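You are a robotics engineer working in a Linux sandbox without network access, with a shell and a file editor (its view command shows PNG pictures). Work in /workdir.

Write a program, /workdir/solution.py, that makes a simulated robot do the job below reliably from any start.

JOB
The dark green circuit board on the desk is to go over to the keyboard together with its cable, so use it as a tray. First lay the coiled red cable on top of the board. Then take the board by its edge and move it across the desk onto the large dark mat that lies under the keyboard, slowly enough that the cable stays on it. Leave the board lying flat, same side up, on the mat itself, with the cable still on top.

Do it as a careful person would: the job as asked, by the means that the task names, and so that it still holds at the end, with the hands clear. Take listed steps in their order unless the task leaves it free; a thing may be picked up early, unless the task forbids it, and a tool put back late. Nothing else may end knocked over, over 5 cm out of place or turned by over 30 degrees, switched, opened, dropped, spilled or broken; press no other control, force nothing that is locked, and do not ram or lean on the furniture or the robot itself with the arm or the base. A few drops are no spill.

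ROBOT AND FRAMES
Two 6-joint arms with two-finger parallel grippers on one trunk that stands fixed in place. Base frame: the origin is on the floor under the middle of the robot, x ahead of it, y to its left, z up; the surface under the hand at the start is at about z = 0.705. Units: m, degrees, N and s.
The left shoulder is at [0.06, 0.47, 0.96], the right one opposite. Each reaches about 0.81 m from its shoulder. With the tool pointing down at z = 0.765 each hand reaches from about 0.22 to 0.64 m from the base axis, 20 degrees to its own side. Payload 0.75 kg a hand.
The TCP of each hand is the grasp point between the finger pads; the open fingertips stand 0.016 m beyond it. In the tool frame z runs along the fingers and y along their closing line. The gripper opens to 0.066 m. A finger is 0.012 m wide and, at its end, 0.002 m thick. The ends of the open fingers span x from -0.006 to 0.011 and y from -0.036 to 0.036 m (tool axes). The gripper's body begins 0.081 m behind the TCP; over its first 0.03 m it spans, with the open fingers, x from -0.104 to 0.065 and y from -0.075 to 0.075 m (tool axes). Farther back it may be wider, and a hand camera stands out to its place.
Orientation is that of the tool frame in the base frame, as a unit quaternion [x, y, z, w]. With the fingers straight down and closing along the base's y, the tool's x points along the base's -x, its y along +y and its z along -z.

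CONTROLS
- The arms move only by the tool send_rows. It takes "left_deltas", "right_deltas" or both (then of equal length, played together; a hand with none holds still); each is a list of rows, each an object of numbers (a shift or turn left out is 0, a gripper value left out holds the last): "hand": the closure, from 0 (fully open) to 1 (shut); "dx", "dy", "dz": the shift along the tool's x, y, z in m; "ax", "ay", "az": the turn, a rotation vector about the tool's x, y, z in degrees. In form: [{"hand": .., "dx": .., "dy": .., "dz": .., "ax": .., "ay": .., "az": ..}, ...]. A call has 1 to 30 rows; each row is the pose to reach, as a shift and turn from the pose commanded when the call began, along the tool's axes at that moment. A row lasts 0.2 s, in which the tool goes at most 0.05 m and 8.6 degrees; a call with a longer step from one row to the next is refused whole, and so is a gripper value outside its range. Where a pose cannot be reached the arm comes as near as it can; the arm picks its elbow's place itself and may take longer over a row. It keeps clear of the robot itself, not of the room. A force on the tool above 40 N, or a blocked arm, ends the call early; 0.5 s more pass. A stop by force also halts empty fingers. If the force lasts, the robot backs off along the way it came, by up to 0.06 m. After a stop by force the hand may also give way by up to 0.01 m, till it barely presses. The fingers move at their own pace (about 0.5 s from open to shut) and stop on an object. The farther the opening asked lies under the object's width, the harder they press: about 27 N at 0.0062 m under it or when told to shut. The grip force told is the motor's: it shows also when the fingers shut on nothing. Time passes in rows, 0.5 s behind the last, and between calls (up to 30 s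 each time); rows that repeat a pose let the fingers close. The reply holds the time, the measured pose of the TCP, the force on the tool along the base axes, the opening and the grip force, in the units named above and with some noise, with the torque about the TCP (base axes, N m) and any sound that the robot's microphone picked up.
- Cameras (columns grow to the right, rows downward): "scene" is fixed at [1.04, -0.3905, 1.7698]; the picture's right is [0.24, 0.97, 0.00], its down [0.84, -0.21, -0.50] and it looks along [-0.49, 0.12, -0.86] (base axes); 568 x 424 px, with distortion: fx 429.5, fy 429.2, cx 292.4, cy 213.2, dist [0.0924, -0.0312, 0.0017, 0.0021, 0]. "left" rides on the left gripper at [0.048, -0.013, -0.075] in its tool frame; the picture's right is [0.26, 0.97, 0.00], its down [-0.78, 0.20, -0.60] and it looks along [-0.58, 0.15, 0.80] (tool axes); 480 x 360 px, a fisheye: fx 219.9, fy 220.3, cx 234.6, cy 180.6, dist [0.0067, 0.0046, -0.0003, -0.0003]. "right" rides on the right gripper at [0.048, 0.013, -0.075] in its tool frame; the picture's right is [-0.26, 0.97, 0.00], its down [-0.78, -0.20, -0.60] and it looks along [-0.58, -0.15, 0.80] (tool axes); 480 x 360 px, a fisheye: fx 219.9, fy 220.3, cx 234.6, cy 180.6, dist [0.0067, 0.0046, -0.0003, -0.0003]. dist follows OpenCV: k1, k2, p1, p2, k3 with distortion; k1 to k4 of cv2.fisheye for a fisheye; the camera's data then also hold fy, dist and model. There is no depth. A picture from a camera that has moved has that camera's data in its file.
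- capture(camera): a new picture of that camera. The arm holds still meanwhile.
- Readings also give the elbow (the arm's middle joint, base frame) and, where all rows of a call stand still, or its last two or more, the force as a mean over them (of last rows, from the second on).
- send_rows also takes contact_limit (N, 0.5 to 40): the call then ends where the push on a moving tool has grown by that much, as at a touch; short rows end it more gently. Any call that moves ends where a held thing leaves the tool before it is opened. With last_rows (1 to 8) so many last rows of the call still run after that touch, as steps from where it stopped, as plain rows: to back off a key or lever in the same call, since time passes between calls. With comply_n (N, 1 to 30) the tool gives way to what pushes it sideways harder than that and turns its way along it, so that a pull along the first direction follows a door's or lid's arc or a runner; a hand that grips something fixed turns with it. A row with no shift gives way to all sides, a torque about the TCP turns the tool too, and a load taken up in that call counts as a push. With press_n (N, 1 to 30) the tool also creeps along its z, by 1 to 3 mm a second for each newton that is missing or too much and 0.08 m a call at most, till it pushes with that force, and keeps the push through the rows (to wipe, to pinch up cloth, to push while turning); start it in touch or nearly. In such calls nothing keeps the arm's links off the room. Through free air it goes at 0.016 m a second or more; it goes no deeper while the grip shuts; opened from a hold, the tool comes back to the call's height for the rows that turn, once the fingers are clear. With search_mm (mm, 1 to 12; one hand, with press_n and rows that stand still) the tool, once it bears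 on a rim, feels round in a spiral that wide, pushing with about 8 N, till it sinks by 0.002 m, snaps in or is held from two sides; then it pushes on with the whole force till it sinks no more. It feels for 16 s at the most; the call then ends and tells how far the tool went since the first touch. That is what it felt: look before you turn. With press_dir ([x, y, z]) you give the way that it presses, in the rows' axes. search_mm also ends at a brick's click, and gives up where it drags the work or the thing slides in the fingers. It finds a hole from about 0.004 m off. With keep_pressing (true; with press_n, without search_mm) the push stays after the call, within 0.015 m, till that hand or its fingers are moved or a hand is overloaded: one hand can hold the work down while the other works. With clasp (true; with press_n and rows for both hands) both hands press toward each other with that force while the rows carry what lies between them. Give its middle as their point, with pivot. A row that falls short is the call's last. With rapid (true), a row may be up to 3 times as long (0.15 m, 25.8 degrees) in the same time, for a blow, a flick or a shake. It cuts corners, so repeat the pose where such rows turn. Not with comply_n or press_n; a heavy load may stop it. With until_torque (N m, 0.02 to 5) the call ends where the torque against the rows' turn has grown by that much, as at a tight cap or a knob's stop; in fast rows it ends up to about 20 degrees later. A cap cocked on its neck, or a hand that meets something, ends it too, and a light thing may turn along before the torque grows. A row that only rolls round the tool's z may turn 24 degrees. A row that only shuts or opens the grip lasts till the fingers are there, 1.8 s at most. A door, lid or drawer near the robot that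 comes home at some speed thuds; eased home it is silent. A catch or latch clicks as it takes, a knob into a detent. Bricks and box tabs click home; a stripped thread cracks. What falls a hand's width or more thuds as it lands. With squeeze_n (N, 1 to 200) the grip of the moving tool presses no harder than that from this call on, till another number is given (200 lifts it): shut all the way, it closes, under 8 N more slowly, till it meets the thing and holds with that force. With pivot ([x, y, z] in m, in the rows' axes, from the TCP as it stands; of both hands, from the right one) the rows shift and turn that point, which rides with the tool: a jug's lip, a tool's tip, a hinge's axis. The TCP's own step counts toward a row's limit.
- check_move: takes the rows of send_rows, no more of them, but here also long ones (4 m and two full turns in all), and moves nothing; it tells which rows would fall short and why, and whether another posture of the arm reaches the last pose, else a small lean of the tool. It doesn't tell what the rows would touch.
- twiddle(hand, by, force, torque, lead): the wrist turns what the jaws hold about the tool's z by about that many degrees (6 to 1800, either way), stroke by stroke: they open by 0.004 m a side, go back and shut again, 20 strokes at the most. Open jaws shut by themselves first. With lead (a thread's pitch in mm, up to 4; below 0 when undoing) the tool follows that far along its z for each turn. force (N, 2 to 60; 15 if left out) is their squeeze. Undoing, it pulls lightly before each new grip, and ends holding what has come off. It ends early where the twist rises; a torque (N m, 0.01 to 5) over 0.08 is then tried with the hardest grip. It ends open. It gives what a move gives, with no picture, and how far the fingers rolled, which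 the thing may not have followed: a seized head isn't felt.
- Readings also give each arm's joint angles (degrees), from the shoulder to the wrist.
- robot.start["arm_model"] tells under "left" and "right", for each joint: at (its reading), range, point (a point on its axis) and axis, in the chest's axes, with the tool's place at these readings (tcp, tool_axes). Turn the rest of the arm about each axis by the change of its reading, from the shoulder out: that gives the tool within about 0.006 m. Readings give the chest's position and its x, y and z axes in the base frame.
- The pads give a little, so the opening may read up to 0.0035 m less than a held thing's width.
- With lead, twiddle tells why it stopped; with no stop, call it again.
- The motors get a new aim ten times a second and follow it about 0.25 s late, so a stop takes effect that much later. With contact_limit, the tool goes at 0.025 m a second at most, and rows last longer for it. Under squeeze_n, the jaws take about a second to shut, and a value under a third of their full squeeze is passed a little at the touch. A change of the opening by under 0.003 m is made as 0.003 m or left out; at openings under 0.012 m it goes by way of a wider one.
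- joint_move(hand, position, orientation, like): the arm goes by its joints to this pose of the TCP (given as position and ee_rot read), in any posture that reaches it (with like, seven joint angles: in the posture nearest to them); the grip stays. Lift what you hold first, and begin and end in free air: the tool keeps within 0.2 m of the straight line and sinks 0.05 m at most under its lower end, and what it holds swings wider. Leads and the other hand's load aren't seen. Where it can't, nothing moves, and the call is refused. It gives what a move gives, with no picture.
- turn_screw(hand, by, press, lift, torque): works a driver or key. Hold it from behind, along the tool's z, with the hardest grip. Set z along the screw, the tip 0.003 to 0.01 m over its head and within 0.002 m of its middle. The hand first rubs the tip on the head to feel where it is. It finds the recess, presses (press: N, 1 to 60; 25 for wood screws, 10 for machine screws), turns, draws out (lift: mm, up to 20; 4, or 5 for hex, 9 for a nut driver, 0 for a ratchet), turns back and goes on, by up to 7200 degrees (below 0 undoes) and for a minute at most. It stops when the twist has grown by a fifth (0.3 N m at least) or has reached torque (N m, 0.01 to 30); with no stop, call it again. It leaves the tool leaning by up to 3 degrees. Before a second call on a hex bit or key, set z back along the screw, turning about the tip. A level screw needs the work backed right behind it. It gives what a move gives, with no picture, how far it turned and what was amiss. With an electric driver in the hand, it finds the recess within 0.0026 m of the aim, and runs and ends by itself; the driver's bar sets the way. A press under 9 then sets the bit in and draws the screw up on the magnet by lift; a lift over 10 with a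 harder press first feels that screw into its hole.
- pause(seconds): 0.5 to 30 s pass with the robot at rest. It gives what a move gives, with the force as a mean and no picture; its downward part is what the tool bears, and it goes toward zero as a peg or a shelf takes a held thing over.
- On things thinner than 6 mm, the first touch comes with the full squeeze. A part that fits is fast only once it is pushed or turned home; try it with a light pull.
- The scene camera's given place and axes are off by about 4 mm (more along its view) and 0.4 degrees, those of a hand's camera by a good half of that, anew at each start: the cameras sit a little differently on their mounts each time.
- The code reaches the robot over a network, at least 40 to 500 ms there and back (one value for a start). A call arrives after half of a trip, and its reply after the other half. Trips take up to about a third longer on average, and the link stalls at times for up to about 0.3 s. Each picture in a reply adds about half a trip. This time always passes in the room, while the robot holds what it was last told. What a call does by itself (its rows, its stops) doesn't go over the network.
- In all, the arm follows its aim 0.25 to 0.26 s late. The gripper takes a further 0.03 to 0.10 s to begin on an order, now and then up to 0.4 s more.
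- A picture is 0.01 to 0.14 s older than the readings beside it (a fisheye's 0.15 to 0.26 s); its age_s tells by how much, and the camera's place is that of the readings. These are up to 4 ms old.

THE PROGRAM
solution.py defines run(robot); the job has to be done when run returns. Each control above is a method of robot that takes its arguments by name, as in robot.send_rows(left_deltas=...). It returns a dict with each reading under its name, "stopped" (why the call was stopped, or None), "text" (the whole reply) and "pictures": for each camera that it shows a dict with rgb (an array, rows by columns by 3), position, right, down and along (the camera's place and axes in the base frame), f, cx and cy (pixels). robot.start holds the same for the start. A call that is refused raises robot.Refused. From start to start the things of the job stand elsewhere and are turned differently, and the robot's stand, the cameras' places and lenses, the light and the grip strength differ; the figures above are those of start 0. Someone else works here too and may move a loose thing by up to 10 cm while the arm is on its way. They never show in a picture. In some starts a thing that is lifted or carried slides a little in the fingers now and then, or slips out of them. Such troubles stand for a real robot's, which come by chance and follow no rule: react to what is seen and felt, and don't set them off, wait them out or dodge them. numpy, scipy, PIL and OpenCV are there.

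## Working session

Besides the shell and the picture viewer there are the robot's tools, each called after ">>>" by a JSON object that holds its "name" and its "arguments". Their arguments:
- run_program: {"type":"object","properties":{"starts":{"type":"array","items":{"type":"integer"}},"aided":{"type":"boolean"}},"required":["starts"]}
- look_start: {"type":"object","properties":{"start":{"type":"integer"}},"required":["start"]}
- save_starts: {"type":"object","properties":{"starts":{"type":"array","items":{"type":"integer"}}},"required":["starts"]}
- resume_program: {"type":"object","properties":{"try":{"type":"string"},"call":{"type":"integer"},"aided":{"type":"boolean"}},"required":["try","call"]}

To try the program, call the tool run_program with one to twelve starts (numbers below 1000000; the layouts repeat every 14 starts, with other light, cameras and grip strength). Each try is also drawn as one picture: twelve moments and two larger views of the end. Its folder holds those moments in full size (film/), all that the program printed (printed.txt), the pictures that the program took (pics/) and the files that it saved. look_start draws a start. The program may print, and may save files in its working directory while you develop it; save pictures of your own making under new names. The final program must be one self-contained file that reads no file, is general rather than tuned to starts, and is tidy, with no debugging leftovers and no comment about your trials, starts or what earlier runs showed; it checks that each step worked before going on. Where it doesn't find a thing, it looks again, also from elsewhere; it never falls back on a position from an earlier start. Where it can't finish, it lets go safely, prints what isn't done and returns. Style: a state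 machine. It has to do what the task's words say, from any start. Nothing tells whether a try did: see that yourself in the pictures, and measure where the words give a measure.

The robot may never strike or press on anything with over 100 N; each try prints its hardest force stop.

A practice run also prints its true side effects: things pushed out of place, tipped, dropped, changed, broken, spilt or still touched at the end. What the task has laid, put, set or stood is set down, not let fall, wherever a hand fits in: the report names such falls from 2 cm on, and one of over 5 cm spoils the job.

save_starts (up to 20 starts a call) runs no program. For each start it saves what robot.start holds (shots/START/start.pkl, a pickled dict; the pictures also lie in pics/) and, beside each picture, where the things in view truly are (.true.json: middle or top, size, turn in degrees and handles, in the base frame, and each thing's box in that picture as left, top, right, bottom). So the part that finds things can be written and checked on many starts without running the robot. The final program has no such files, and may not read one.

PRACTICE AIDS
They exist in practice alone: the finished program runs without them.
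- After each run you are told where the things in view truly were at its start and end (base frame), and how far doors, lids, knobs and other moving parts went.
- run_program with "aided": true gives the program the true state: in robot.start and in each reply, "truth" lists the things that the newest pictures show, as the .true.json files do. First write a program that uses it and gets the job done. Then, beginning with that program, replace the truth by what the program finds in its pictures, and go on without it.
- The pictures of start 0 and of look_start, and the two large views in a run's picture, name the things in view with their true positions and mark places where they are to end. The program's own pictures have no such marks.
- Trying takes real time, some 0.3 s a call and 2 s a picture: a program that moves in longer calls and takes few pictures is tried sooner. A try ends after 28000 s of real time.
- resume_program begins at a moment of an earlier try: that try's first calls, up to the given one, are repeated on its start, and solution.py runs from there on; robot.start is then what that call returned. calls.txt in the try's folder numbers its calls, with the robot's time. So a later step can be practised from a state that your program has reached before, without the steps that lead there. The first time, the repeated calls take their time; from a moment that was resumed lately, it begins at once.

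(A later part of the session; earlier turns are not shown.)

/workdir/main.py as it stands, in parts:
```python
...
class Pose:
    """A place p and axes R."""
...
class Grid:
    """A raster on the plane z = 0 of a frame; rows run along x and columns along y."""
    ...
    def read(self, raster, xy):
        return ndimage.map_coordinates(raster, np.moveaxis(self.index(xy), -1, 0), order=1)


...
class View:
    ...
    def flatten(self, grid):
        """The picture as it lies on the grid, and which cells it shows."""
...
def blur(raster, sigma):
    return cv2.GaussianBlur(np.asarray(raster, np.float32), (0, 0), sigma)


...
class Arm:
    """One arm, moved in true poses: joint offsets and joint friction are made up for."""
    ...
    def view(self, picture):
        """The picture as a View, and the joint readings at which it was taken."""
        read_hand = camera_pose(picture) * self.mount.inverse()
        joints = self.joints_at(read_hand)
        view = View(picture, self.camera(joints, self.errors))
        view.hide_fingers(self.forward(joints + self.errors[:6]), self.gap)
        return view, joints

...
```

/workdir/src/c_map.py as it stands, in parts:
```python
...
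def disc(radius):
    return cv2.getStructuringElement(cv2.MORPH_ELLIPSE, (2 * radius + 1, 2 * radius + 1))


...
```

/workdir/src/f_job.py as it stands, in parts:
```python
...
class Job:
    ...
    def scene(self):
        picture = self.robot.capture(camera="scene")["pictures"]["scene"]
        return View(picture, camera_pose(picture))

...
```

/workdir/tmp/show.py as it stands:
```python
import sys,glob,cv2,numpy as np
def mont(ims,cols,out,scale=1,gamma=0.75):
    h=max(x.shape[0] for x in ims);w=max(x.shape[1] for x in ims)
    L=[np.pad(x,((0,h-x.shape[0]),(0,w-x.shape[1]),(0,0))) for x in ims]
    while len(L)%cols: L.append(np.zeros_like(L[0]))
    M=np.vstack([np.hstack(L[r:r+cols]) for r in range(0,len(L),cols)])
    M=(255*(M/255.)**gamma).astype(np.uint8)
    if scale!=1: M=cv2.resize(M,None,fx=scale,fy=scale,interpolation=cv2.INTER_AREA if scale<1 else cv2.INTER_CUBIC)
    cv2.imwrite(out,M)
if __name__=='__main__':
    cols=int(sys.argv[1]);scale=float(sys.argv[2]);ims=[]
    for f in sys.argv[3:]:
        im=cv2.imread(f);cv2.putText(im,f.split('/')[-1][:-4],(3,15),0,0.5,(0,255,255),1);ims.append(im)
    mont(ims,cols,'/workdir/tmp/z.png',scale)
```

View /workdir/tmp/z.png

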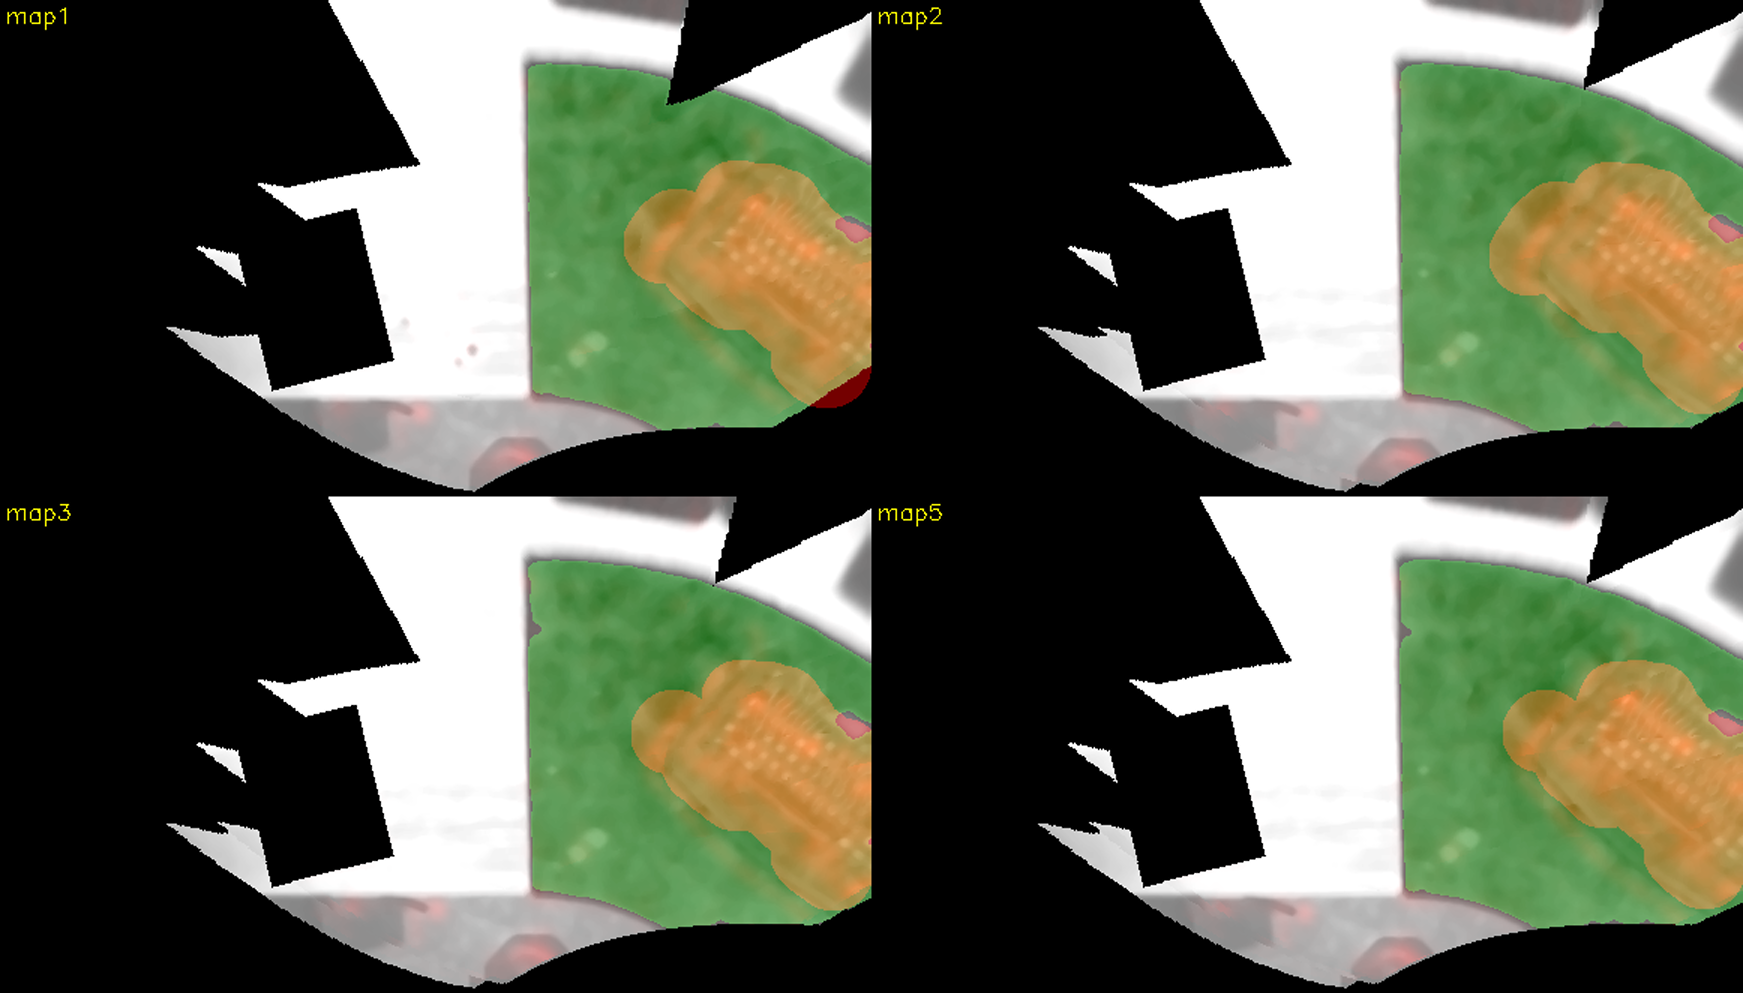

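```bash
cd /workdir; python3 - <<'E'
import json,glob
for s in range(14):
    T=json.load(open(glob.glob(f'shots/{s}/**/*scene.true.json',recursive=True)[0]))
    T=T if isinstance(T,list) else T.get('things',T)
    if s==0:
        for t in T: print(t)
    print(s,[(t['name'],t.get('centre'),t.get('yaw'),t.get('size')) for t in T if 'key' in t['name'] or 'mat' in t['name']])
E
cat tmp/kin.py | head -40
```

```text
{'name': 'coiled cable', 'centre': [0.401, 0.077, 0.712], 'size': [0.112, 0.069, 0.014], 'yaw': -142.0, 'tilt': 0, 'foot_top_z': [0.705, 0.719], 'box': [369, 167, 409, 194]}
{'name': 'sound card', 'centre': [0.429, 0.242, 0.714], 'size': [0.124, 0.166, 0.018], 'yaw': -76.0, 'tilt': 0, 'foot_top_z': [0.705, 0.723], 'box': [413, 151, 485, 208]}
{'name': 'desk pad', 'centre': [0.417, -0.41, 0.696], 'size': [0.755, 0.669, 0.022], 'yaw': -90.0, 'tilt': 0, 'foot_top_z': [0.685, 0.707], 'box': [89, 138, 399, 314]}
{'name': 'control key', 'centre': [0.486, -0.269, 0.726], 'moves': 'slides', 'axis': [0.04, -0.04, -1.0], 'now': -0.0, 'shut_open': [0.0, 0.004], 'box': [279, 224, 290, 232]}
{'name': 'function key', 'centre': [0.469, -0.289, 0.726], 'moves': 'slides', 'axis': [0.04, -0.04, -1.0], 'now': -0.0, 'shut_open': [0.0, 0.004], 'box': [271, 220, 280, 228]}
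{'name': 'alt key', 'centre': [0.454, -0.308, 0.726], 'moves': 'slides', 'axis': [0.04, -0.04, -1.0], 'now': -0.0, 'shut_open': [0.0, 0.004], 'box': [264, 216, 273, 225]}
{'name': 'shift key', 'centre': [0.496, -0.287, 0.727], 'moves': 'slides', 'axis': [0.04, -0.04, -1.0], 'now': -0.0, 'shut_open': [0.0, 0.004], 'box': [271, 227, 287, 238]}
{'name': 'letter z key', 'centre': [0.476, -0.311, 0.727], 'moves': 'slides', 'axis': [0.04, -0.04, -1.0], 'now': -0.0, 'shut_open': [0.0, 0.004], 'box': [264, 224, 273, 232]}
{'name': 'letter x key', 'centre': [0.464, -0.325, 0.727], 'moves': 'slides', 'axis': [0.04, -0.04, -1.0], 'now': -0.0, 'shut_open': [0.0, 0.004], 'box': [259, 221, 267, 228]}
{'name': 'caps lock key', 'centre': [0.514, -0.296, 0.728], 'moves': 'slides', 'axis': [0.04, -0.04, -1.0], 'now': -0.0, 'shut_open': [0.0, 0.004], 'box': [271, 233, 284, 244]}
{'name': 'letter c key', 'centre': [0.452, -0.34, 0.727], 'moves': 'slides', 'axis': [0.04, -0.04, -1.0], 'now': -0.0, 'shut_open': [0.0, 0.004], 'box': [252, 219, 261, 226]}
{'name': 'letter a key', 'centre': [0.497, -0.316, 0.728], 'moves': 'slides', 'axis': [0.04, -0.04, -1.0], 'now': -0.0, 'shut_open': [0.0, 0.004], 'box': [264, 231, 273, 238]}
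{'name': 'letter s key', 'centre': [0.485, -0.33, 0.728], 'moves': 'slides', 'axis': [0.04, -0.04, -1.0], 'now': -0.0, 'shut_open': [0.0, 0.004], 'box': [258, 228, 267, 236]}
{'name': 'letter v key', 'centre': [0.44, -0.354, 0.727], 'moves': 'slides', 'axis': [0.04, -0.04, -1.0], 'now': -0.0, 'shut_open': [0.0, 0.004], 'box': [247, 216, 255, 224]}
{'name': 'space key', 'centre': [0.404, -0.367, 0.726], 'moves': 'slides', 'axis': [0.04, -0.04, -1.0], 'now': -0.0, 'shut_open': [0.0, 0.004], 'box': [222, 199, 265, 221]}
{'name': 'letter d key', 'centre': [0.472, -0.345, 0.728], 'moves': 'slides', 'axis': [0.04, -0.04, -1.0], 'now': -0.0, 'shut_open': [0.0, 0.004], 'box': [252, 225, 260, 232]}
0 [('control key', [0.486, -0.269, 0.726], None, None), ('function key', [0.469, -0.289, 0.726], None, None), ('alt key', [0.454, -0.308, 0.726], None, None), ('shift key', [0.496, -0.287, 0.727], None, None), ('letter z key', [0.476, -0.311, 0.727], None, None), ('letter x key', [0.464, -0.325, 0.727], None, None), ('caps lock key', [0.514, -0.296, 0.728], None, None), ('letter c key', [0.452, -0.34, 0.727], None, None), ('letter a key', [0.497, -0.316, 0.728], None, None), ('letter s key', [0.485, -0.33, 0.728], None, None), ('letter v key', [0.44, -0.354, 0.727], None, None), ('space key', [0.404, -0.367, 0.726], None, None), ('letter d key', [0.472, -0.345, 0.728], None, None)]
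1 [('control key', [0.486, -0.269, 0.726], None, None), ('function key', [0.469, -0.289, 0.726], None, None), ('alt key', [0.454, -0.308, 0.726], None, None), ('shift key', [0.496, -0.287, 0.727], None, None), ('letter z key', [0.476, -0.311, 0.727], None, None), ('letter x key', [0.464, -0.325, 0.727], None, None), ('caps lock key', [0.514, -0.296, 0.728], None, None), ('letter c key', [0.452, -0.34, 0.727], None, None), ('letter a key', [0.497, -0.316, 0.728], None, None), ('letter s key', [0.485, -0.33, 0.728], None, None), ('letter v key', [0.44, -0.354, 0.727], None, None), ('space key', [0.404, -0.367, 0.726], None, None), ('letter d key', [0.472, -0.345, 0.728], None, None)]
2 [('control key', [0.486, -0.219, 0.726], None, None), ('function key', [0.47, -0.239, 0.726], None, None), ('alt key', [0.454, -0.258, 0.726], None, None), ('shift key', [0.496, -0.237, 0.727], None, None), ('letter z key', [0.476, -0.261, 0.727], None, None), ('letter x key', [0.464, -0.275, 0.727], None, None), ('caps lock key', [0.514, -0.246, 0.728], None, None), ('letter a key', [0.497, -0.266, 0.728], None, None), ('letter c key', [0.452, -0.29, 0.727], None, None), ('letter s key', [0.485, -0.28, 0.728], None, None), ('tab key', [0.53, -0.256, 0.729], None, None), ('letter v key', [0.44, -0.304, 0.727], None, None), ('letter d key', [0.472, -0.295, 0.728], None, None)]
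3 [('control key', [0.436, -0.169, 0.726], None, None), ('function key', [0.42, -0.189, 0.726], None, None), ('alt key', [0.404, -0.208, 0.726], None, None), ('shift key', [0.446, -0.187, 0.727], None, None), ('letter z key', [0.426, -0.211, 0.727], None, None), ('caps lock key', [0.464, -0.196, 0.728], None, None), ('letter x key', [0.414, -0.225, 0.727], None, None), ('letter a key', [0.447, -0.216, 0.728], None, None), ('letter c key', [0.402, -0.24, 0.727], None, None), ('letter s key', [0.435, -0.23, 0.728], None, None), ('tab key', [0.48, -0.206, 0.729], None, None), ('letter d key', [0.423, -0.245, 0.728], None, None), ('letter v key', [0.39, -0.254, 0.727], None, None)]
4 [('control key', [0.486, -0.269, 0.726], None, None), ('function key', [0.469, -0.289, 0.726], None, None), ('shift key', [0.496, -0.287, 0.727], None, None), ('alt key', [0.454, -0.308, 0.726], None, None), ('letter z key', [0.476, -0.311, 0.727], None, None), ('caps lock key', [0.514, -0.296, 0.728], None, None), ('letter x key', [0.464, -0.325, 0.727], None, None), ('letter a key', [0.497, -0.316, 0.728], None, None), ('tab key', [0.53, -0.306, 0.729], None, None), ('letter s key', [0.485, -0.33, 0.728], None, None), ('letter c key', [0.452, -0.34, 0.727], None, None), ('letter q key', [0.515, -0.324, 0.729], None, None), ('letter d key', [0.472, -0.345, 0.728], None, None)]
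5 [('control key', [0.486, -0.319, 0.726], None, None), ('function key', [0.469, -0.339, 0.726], None, None), ('shift key', [0.496, -0.337, 0.727], None, None), ('alt key', [0.454, -0.358, 0.726], None, None), ('letter z key', [0.476, -0.361, 0.727], None, None), ('caps lock key', [0.514, -0.346, 0.728], None, None), ('letter x key', [0.464, -0.375, 0.727], None, None), ('tab key', [0.53, -0.356, 0.729], None, None), ('letter c key', [0.452, -0.39, 0.727], None, None), ('letter d key', [0.472, -0.395, 0.728], None, None), ('letter v key', [0.44, -0.404, 0.727], None, None), ('tick key', [0.547, -0.365, 0.73], None, None), ('letter f key', [0.46, -0.409, 0.728], None, None)]
6 [('control key', [0.486, -0.269, 0.726], None, None), ('function key', [0.469, -0.289, 0.726], None, None), ('alt key', [0.454, -0.308, 0.726], None, None), ('shift key', [0.496, -0.287, 0.727], None, None), ('letter z key', [0.476, -0.311, 0.727], None, None), ('letter x key', [0.464, -0.325, 0.727], None, None), ('caps lock key', [0.514, -0.296, 0.728], None, None), ('letter c key', [0.452, -0.34, 0.727], None, None), ('letter a key', [0.497, -0.316, 0.728], None, None), ('letter s key', [0.485, -0.33, 0.728], None, None), ('letter v key', [0.44, -0.354, 0.727], None, None), ('letter d key', [0.472, -0.345, 0.728], None, None), ('space key', [0.404, -0.367, 0.726], None, None)]
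7 [('control key', [0.486, -0.219, 0.726], None, None), ('function key', [0.47, -0.239, 0.726], None, None), ('shift key', [0.496, -0.237, 0.727], None, None), ('alt key', [0.454, -0.257, 0.726], None, None), ('letter z key', [0.476, -0.261, 0.727], None, None), ('caps lock key', [0.514, -0.246, 0.728], None, None), ('letter x key', [0.464, -0.275, 0.727], None, None), ('letter a key', [0.497, -0.266, 0.728], None, None), ('letter c key', [0.452, -0.29, 0.727], None, None), ('letter s key', [0.485, -0.28, 0.728], None, None), ('tab key', [0.53, -0.256, 0.729], None, None), ('letter q key', [0.515, -0.274, 0.729], None, None), ('letter d key', [0.473, -0.295, 0.728], None, None)]
8 [('control key', [0.486, -0.269, 0.726], None, None), ('function key', [0.469, -0.289, 0.726], None, None), ('alt key', [0.454, -0.308, 0.726], None, None), ('letter x key', [0.464, -0.325, 0.727], None, None), ('letter c key', [0.452, -0.34, 0.727], None, None), ('letter d key', [0.472, -0.345, 0.728], None, None), ('letter v key', [0.44, -0.354, 0.727], None, None), ('letter f key', [0.46, -0.359, 0.728], None, None), ('space key', [0.404, -0.367, 0.726], None, None), ('letter b key', [0.427, -0.369, 0.727], None, None), ('letter g key', [0.448, -0.374, 0.728], None, None), ('letter r key', [0.478, -0.368, 0.729], None, None), ('letter n key', [0.415, -0.383, 0.727], None, None)]
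9 [('control key', [0.486, -0.319, 0.726], None, None), ('function key', [0.469, -0.339, 0.726], None, None), ('shift key', [0.496, -0.337, 0.727], None, None), ('alt key', [0.454, -0.358, 0.726], None, None), ('letter z key', [0.476, -0.361, 0.727], None, None), ('caps lock key', [0.514, -0.346, 0.728], None, None), ('letter x key', [0.464, -0.375, 0.727], None, None), ('letter a key', [0.497, -0.366, 0.728], None, None), ('letter c key', [0.452, -0.39, 0.727], None, None), ('letter s key', [0.485, -0.38, 0.728], None, None), ('tab key', [0.53, -0.356, 0.729], None, None), ('letter q key', [0.515, -0.374, 0.729], None, None), ('letter d key', [0.472, -0.395, 0.728], None, None)]
10 [('control key', [0.486, -0.269, 0.726], None, None), ('function key', [0.469, -0.289, 0.726], None, None), ('alt key', [0.454, -0.308, 0.726], None, None), ('shift key', [0.496, -0.287, 0.727], None, None), ('letter z key', [0.476, -0.311, 0.727], None, None), ('letter x key', [0.464, -0.325, 0.727], None, None), ('caps lock key', [0.514, -0.296, 0.728], None, None), ('letter c key', [0.452, -0.34, 0.727], None, None), ('letter a key', [0.497, -0.316, 0.728], None, None), ('letter s key', [0.485, -0.33, 0.728], None, None), ('letter v key', [0.44, -0.354, 0.727], None, None), ('space key', [0.404, -0.367, 0.726], None, None), ('letter d key', [0.472, -0.345, 0.728], None, None)]
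11 [('function key', [0.57, -0.239, 0.726], None, None), ('alt key', [0.554, -0.258, 0.726], None, None), ('control key', [0.586, -0.219, 0.726], None, None), ('letter z key', [0.576, -0.261, 0.727], None, None), ('shift key', [0.596, -0.237, 0.727], None, None), ('letter x key', [0.564, -0.275, 0.727], None, None), ('space key', [0.504, -0.317, 0.726], None, None), ('letter c key', [0.552, -0.29, 0.727], None, None), ('letter v key', [0.54, -0.304, 0.727], None, None), ('letter b key', [0.527, -0.319, 0.727], None, None), ('letter a key', [0.597, -0.266, 0.728], None, None), ('letter s key', [0.585, -0.28, 0.728], None, None), ('caps lock key', [0.614, -0.246, 0.728], None, None)]
12 [('control key', [0.486, -0.319, 0.726], None, None), ('function key', [0.469, -0.339, 0.726], None, None), ('alt key', [0.454, -0.358, 0.726], None, None), ('shift key', [0.496, -0.337, 0.727], None, None), ('letter z key', [0.476, -0.361, 0.727], None, None), ('caps lock key', [0.514, -0.346, 0.728], None, None), ('letter x key', [0.464, -0.375, 0.727], None, None), ('letter a key', [0.497, -0.366, 0.728], None, None), ('letter c key', [0.452, -0.39, 0.727], None, None), ('letter s key', [0.485, -0.38, 0.728], None, None), ('tab key', [0.53, -0.356, 0.729], None, None), ('letter v key', [0.44, -0.404, 0.727], None, None), ('letter d key', [0.472, -0.395, 0.728], None, None)]
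13 [('control key', [0.486, -0.269, 0.726], None, None), ('function key', [0.469, -0.289, 0.726], None, None), ('shift key', [0.496, -0.287, 0.727], None, None), ('alt key', [0.454, -0.308, 0.726], None, None), ('letter z key', [0.476, -0.311, 0.727], None, None), ('caps lock key', [0.514, -0.296, 0.728], None, None), ('letter x key', [0.464, -0.325, 0.727], None, None), ('letter a key', [0.497, -0.316, 0.728], None, None), ('tab key', [0.53, -0.306, 0.729], None, None), ('letter s key', [0.485, -0.33, 0.728], None, None), ('letter c key', [0.452, -0.34, 0.727], None, None), ('letter q key', [0.515, -0.324, 0.729], None, None), ('letter d key', [0.472, -0.345, 0.728], None, None)]
import numpy as np
from scipy.spatial.transform import Rotation as Rot
J=[0,1,3,4,5,6]
class Kin:
    def __init__(s,start,n):
        m=start['arm_model'][n]
        C=np.array(start['chest axes']).T; c=np.array(start['chest position'])
        s.q0=np.radians(np.array(m['at'])[J]);s.pt=np.array(m['point'])[J]@C.T+c
        s.ax=np.array(m['axis'])[J]@C.T;s.ax/=np.linalg.norm(s.ax,axis=1)[:,None]
        s.tcp=C@m['tcp']+c;s.R0=Rot.from_matrix(C@np.array(m['tool_axes']).T).as_matrix()
        s.lim=np.radians(np.array(m['range'])[J])
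    def fk(s,q,full=False):
        R=np.eye(3);t=np.zeros(3);A=[];P=[]
        for a,p,d in zip(s.ax,s.pt,q-s.q0):
            A.append(R@a);P.append(R@p+t)
            D=Rot.from_rotvec(a*d).as_matrix()
            t=t+R@(p-D@p);R=R@D
        p=R@s.tcp+t
        if full:
            A=np.array(A);P=np.array(P)
            return p,R@s.R0,np.vstack([np.cross(A,p-P).T,A.T]),A,P
        return p,R@s.R0
    def ik(s,p,R,q):
        q=q.copy()
        for i in range(50):
            a,B,Jm,_,_=s.fk(q,True)
            e=np.r_[p-a,Rot.from_matrix(R@B.T).as_rotvec()]
            if np.abs(e).max()<1e-6:break
            d=np.linalg.solve(Jm.T@Jm+1e-6*np.eye(6),Jm.T@e);q+=d*min(1,0.4/np.abs(d).max())
        return q
def readq(r,n): return np.radians(np.array(r[n+'_joint angles'])[J])
def readpose(r,n): return np.array(r[n+'_position']),Rot.from_quat(r[n+'_ee_rot']).as_matrix()
def campose(c): return np.array(c['position']),Rot.from_matrix(np.stack([c['right'],c['down'],c['along']],1)).as_matrix()
def toolfromcam(start,n,c):
    p0,R0=readpose(start,n);c0,C0=campose(start['pictures'][n]);c1,C1=campose(c)
    D=C1@C0.T
    return c1+D@(p0-c0),D@R0
```

```bash
cd /workdir; cat > tmp/off.py <<'E'
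import pickle,json,sys,glob,types
sys.path.insert(0,'/workdir/tmp')
from show import mont
exec(open('/workdir/main.py').read())
np.set_printoptions(precision=2, suppress=True, linewidth=200)
def loadpic(f):
    p=json.load(open(f[:-4]+'.json'));p['rgb']=cv2.imread(f)[...,::-1].copy();return p
class FakeRobot:
    Refused=RuntimeError
    def __init__(s,k): s.start=pickle.load(open(f'/workdir/shots/{k%14}/start.pkl','rb'))
E
python3 - <<'E'
exec(open('/workdir/tmp/off.py').read())
arm=Arm(FakeRobot(0),'left');arm.errors[:9]=np.r_[np.radians([0,.1,-.2,.3,2.3,4.2]),-.0021,.0003,.0003]
ims=[]
for n in ('015','018','021','023','026','060','063','065'):
    v,_=arm.view(loadpic(f'runs/004_start0/pics/{n}_left.png'))
    g=Grid((0.2,0.75,-0.5,0.05),0.0012,Pose(Z*0.727));rgb,seen=v.flatten(g)
    ims.append((rgb*seen[...,None]).astype(np.uint8)[::-1,::-1,::-1])
mont(ims,4,'tmp/z.png',gamma=0.6)
E
```

```text
(no output)
```

View /workdir/tmp/z.png

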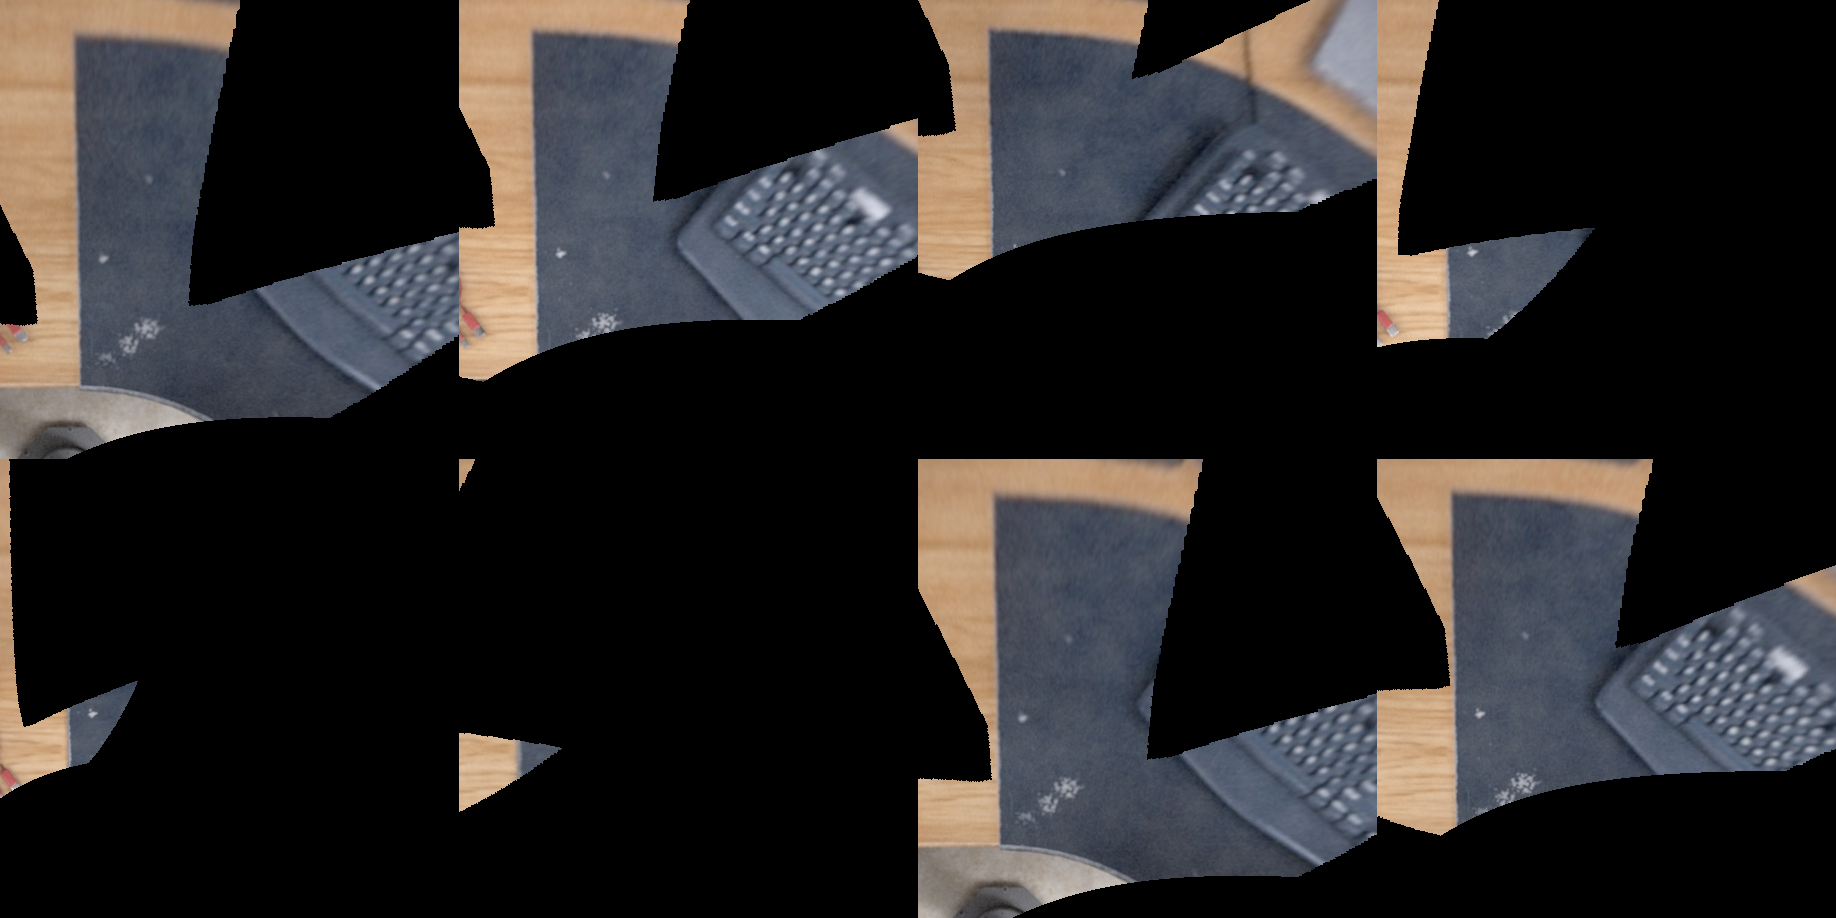

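```bash
cd /workdir; cat > tmp/t_keys.py <<'E'
exec(open('/workdir/tmp/off.py').read())
def busy(v,cell=0.002):
    g=Grid((0.2,0.75,-0.5,0.05),cell,Pose(Z*0.727));rgb,seen=v.flatten(g)
    light=np.log(rgb.mean(axis=2)+8)
    dx,dy=np.gradient(blur(light,1.0))*cv2.erode(seen.astype(np.uint8),disc(2))
    a,b,c=[blur(t,5)/blur(seen,5).clip(0.5) for t in (dx*dx,dx*dy,dy*dy)]
    lam=np.sqrt(((a+c)/2-np.sqrt(((a-c)/2)**2+b*b)).clip(0))
    return rgb*seen[...,None],lam*seen
arm=Arm(FakeRobot(0),'left');arm.errors[:9]=np.r_[np.radians([0,.1,-.2,.3,2.3,4.2]),-.0021,.0003,.0003]
V=[arm.view(loadpic(f'runs/004_start0/pics/{n}_left.png'))[0] for n in ('015','018','021')]
for k in (0,3,5,8,11,13,2,6,7):
    a=Arm(FakeRobot(k),'right');V.append(a.view(a.robot.start['pictures']['right'])[0])
A=[];B=[]
for v in V:
    rgb,lam=busy(v);A.append(rgb.astype(np.uint8)[::-1,::-1,::-1])
    print(np.percentile(lam[lam>0],[50,90,99]).round(4)*1000)
    im=np.repeat((lam*6000).clip(0,255).astype(np.uint8)[...,None],3,2);im[lam>0.014,2]=255;B.append(im[::-1,::-1])
mont(A[:6]+B[:6]+A[6:]+B[6:],6,'tmp/z.png',gamma=0.7)
E
python3 tmp/t_keys.py
```

```text
[12.  45.9 74. ]
[13.1 67.6 92.4]
[11.3 30.7 78.5]
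[13.1 35.2 92.3]
[ 11.6  77.9 111.5]
[ 11.8  66.3 107. ]
[ 12.   68.8 128.3]
[15.7 60.8 98.8]
[ 11.2  80.  115. ]
[13.4 50.3 81.2]
[ 15.1  60.6 121.9]
[ 11.3  80.2 110.6]
```

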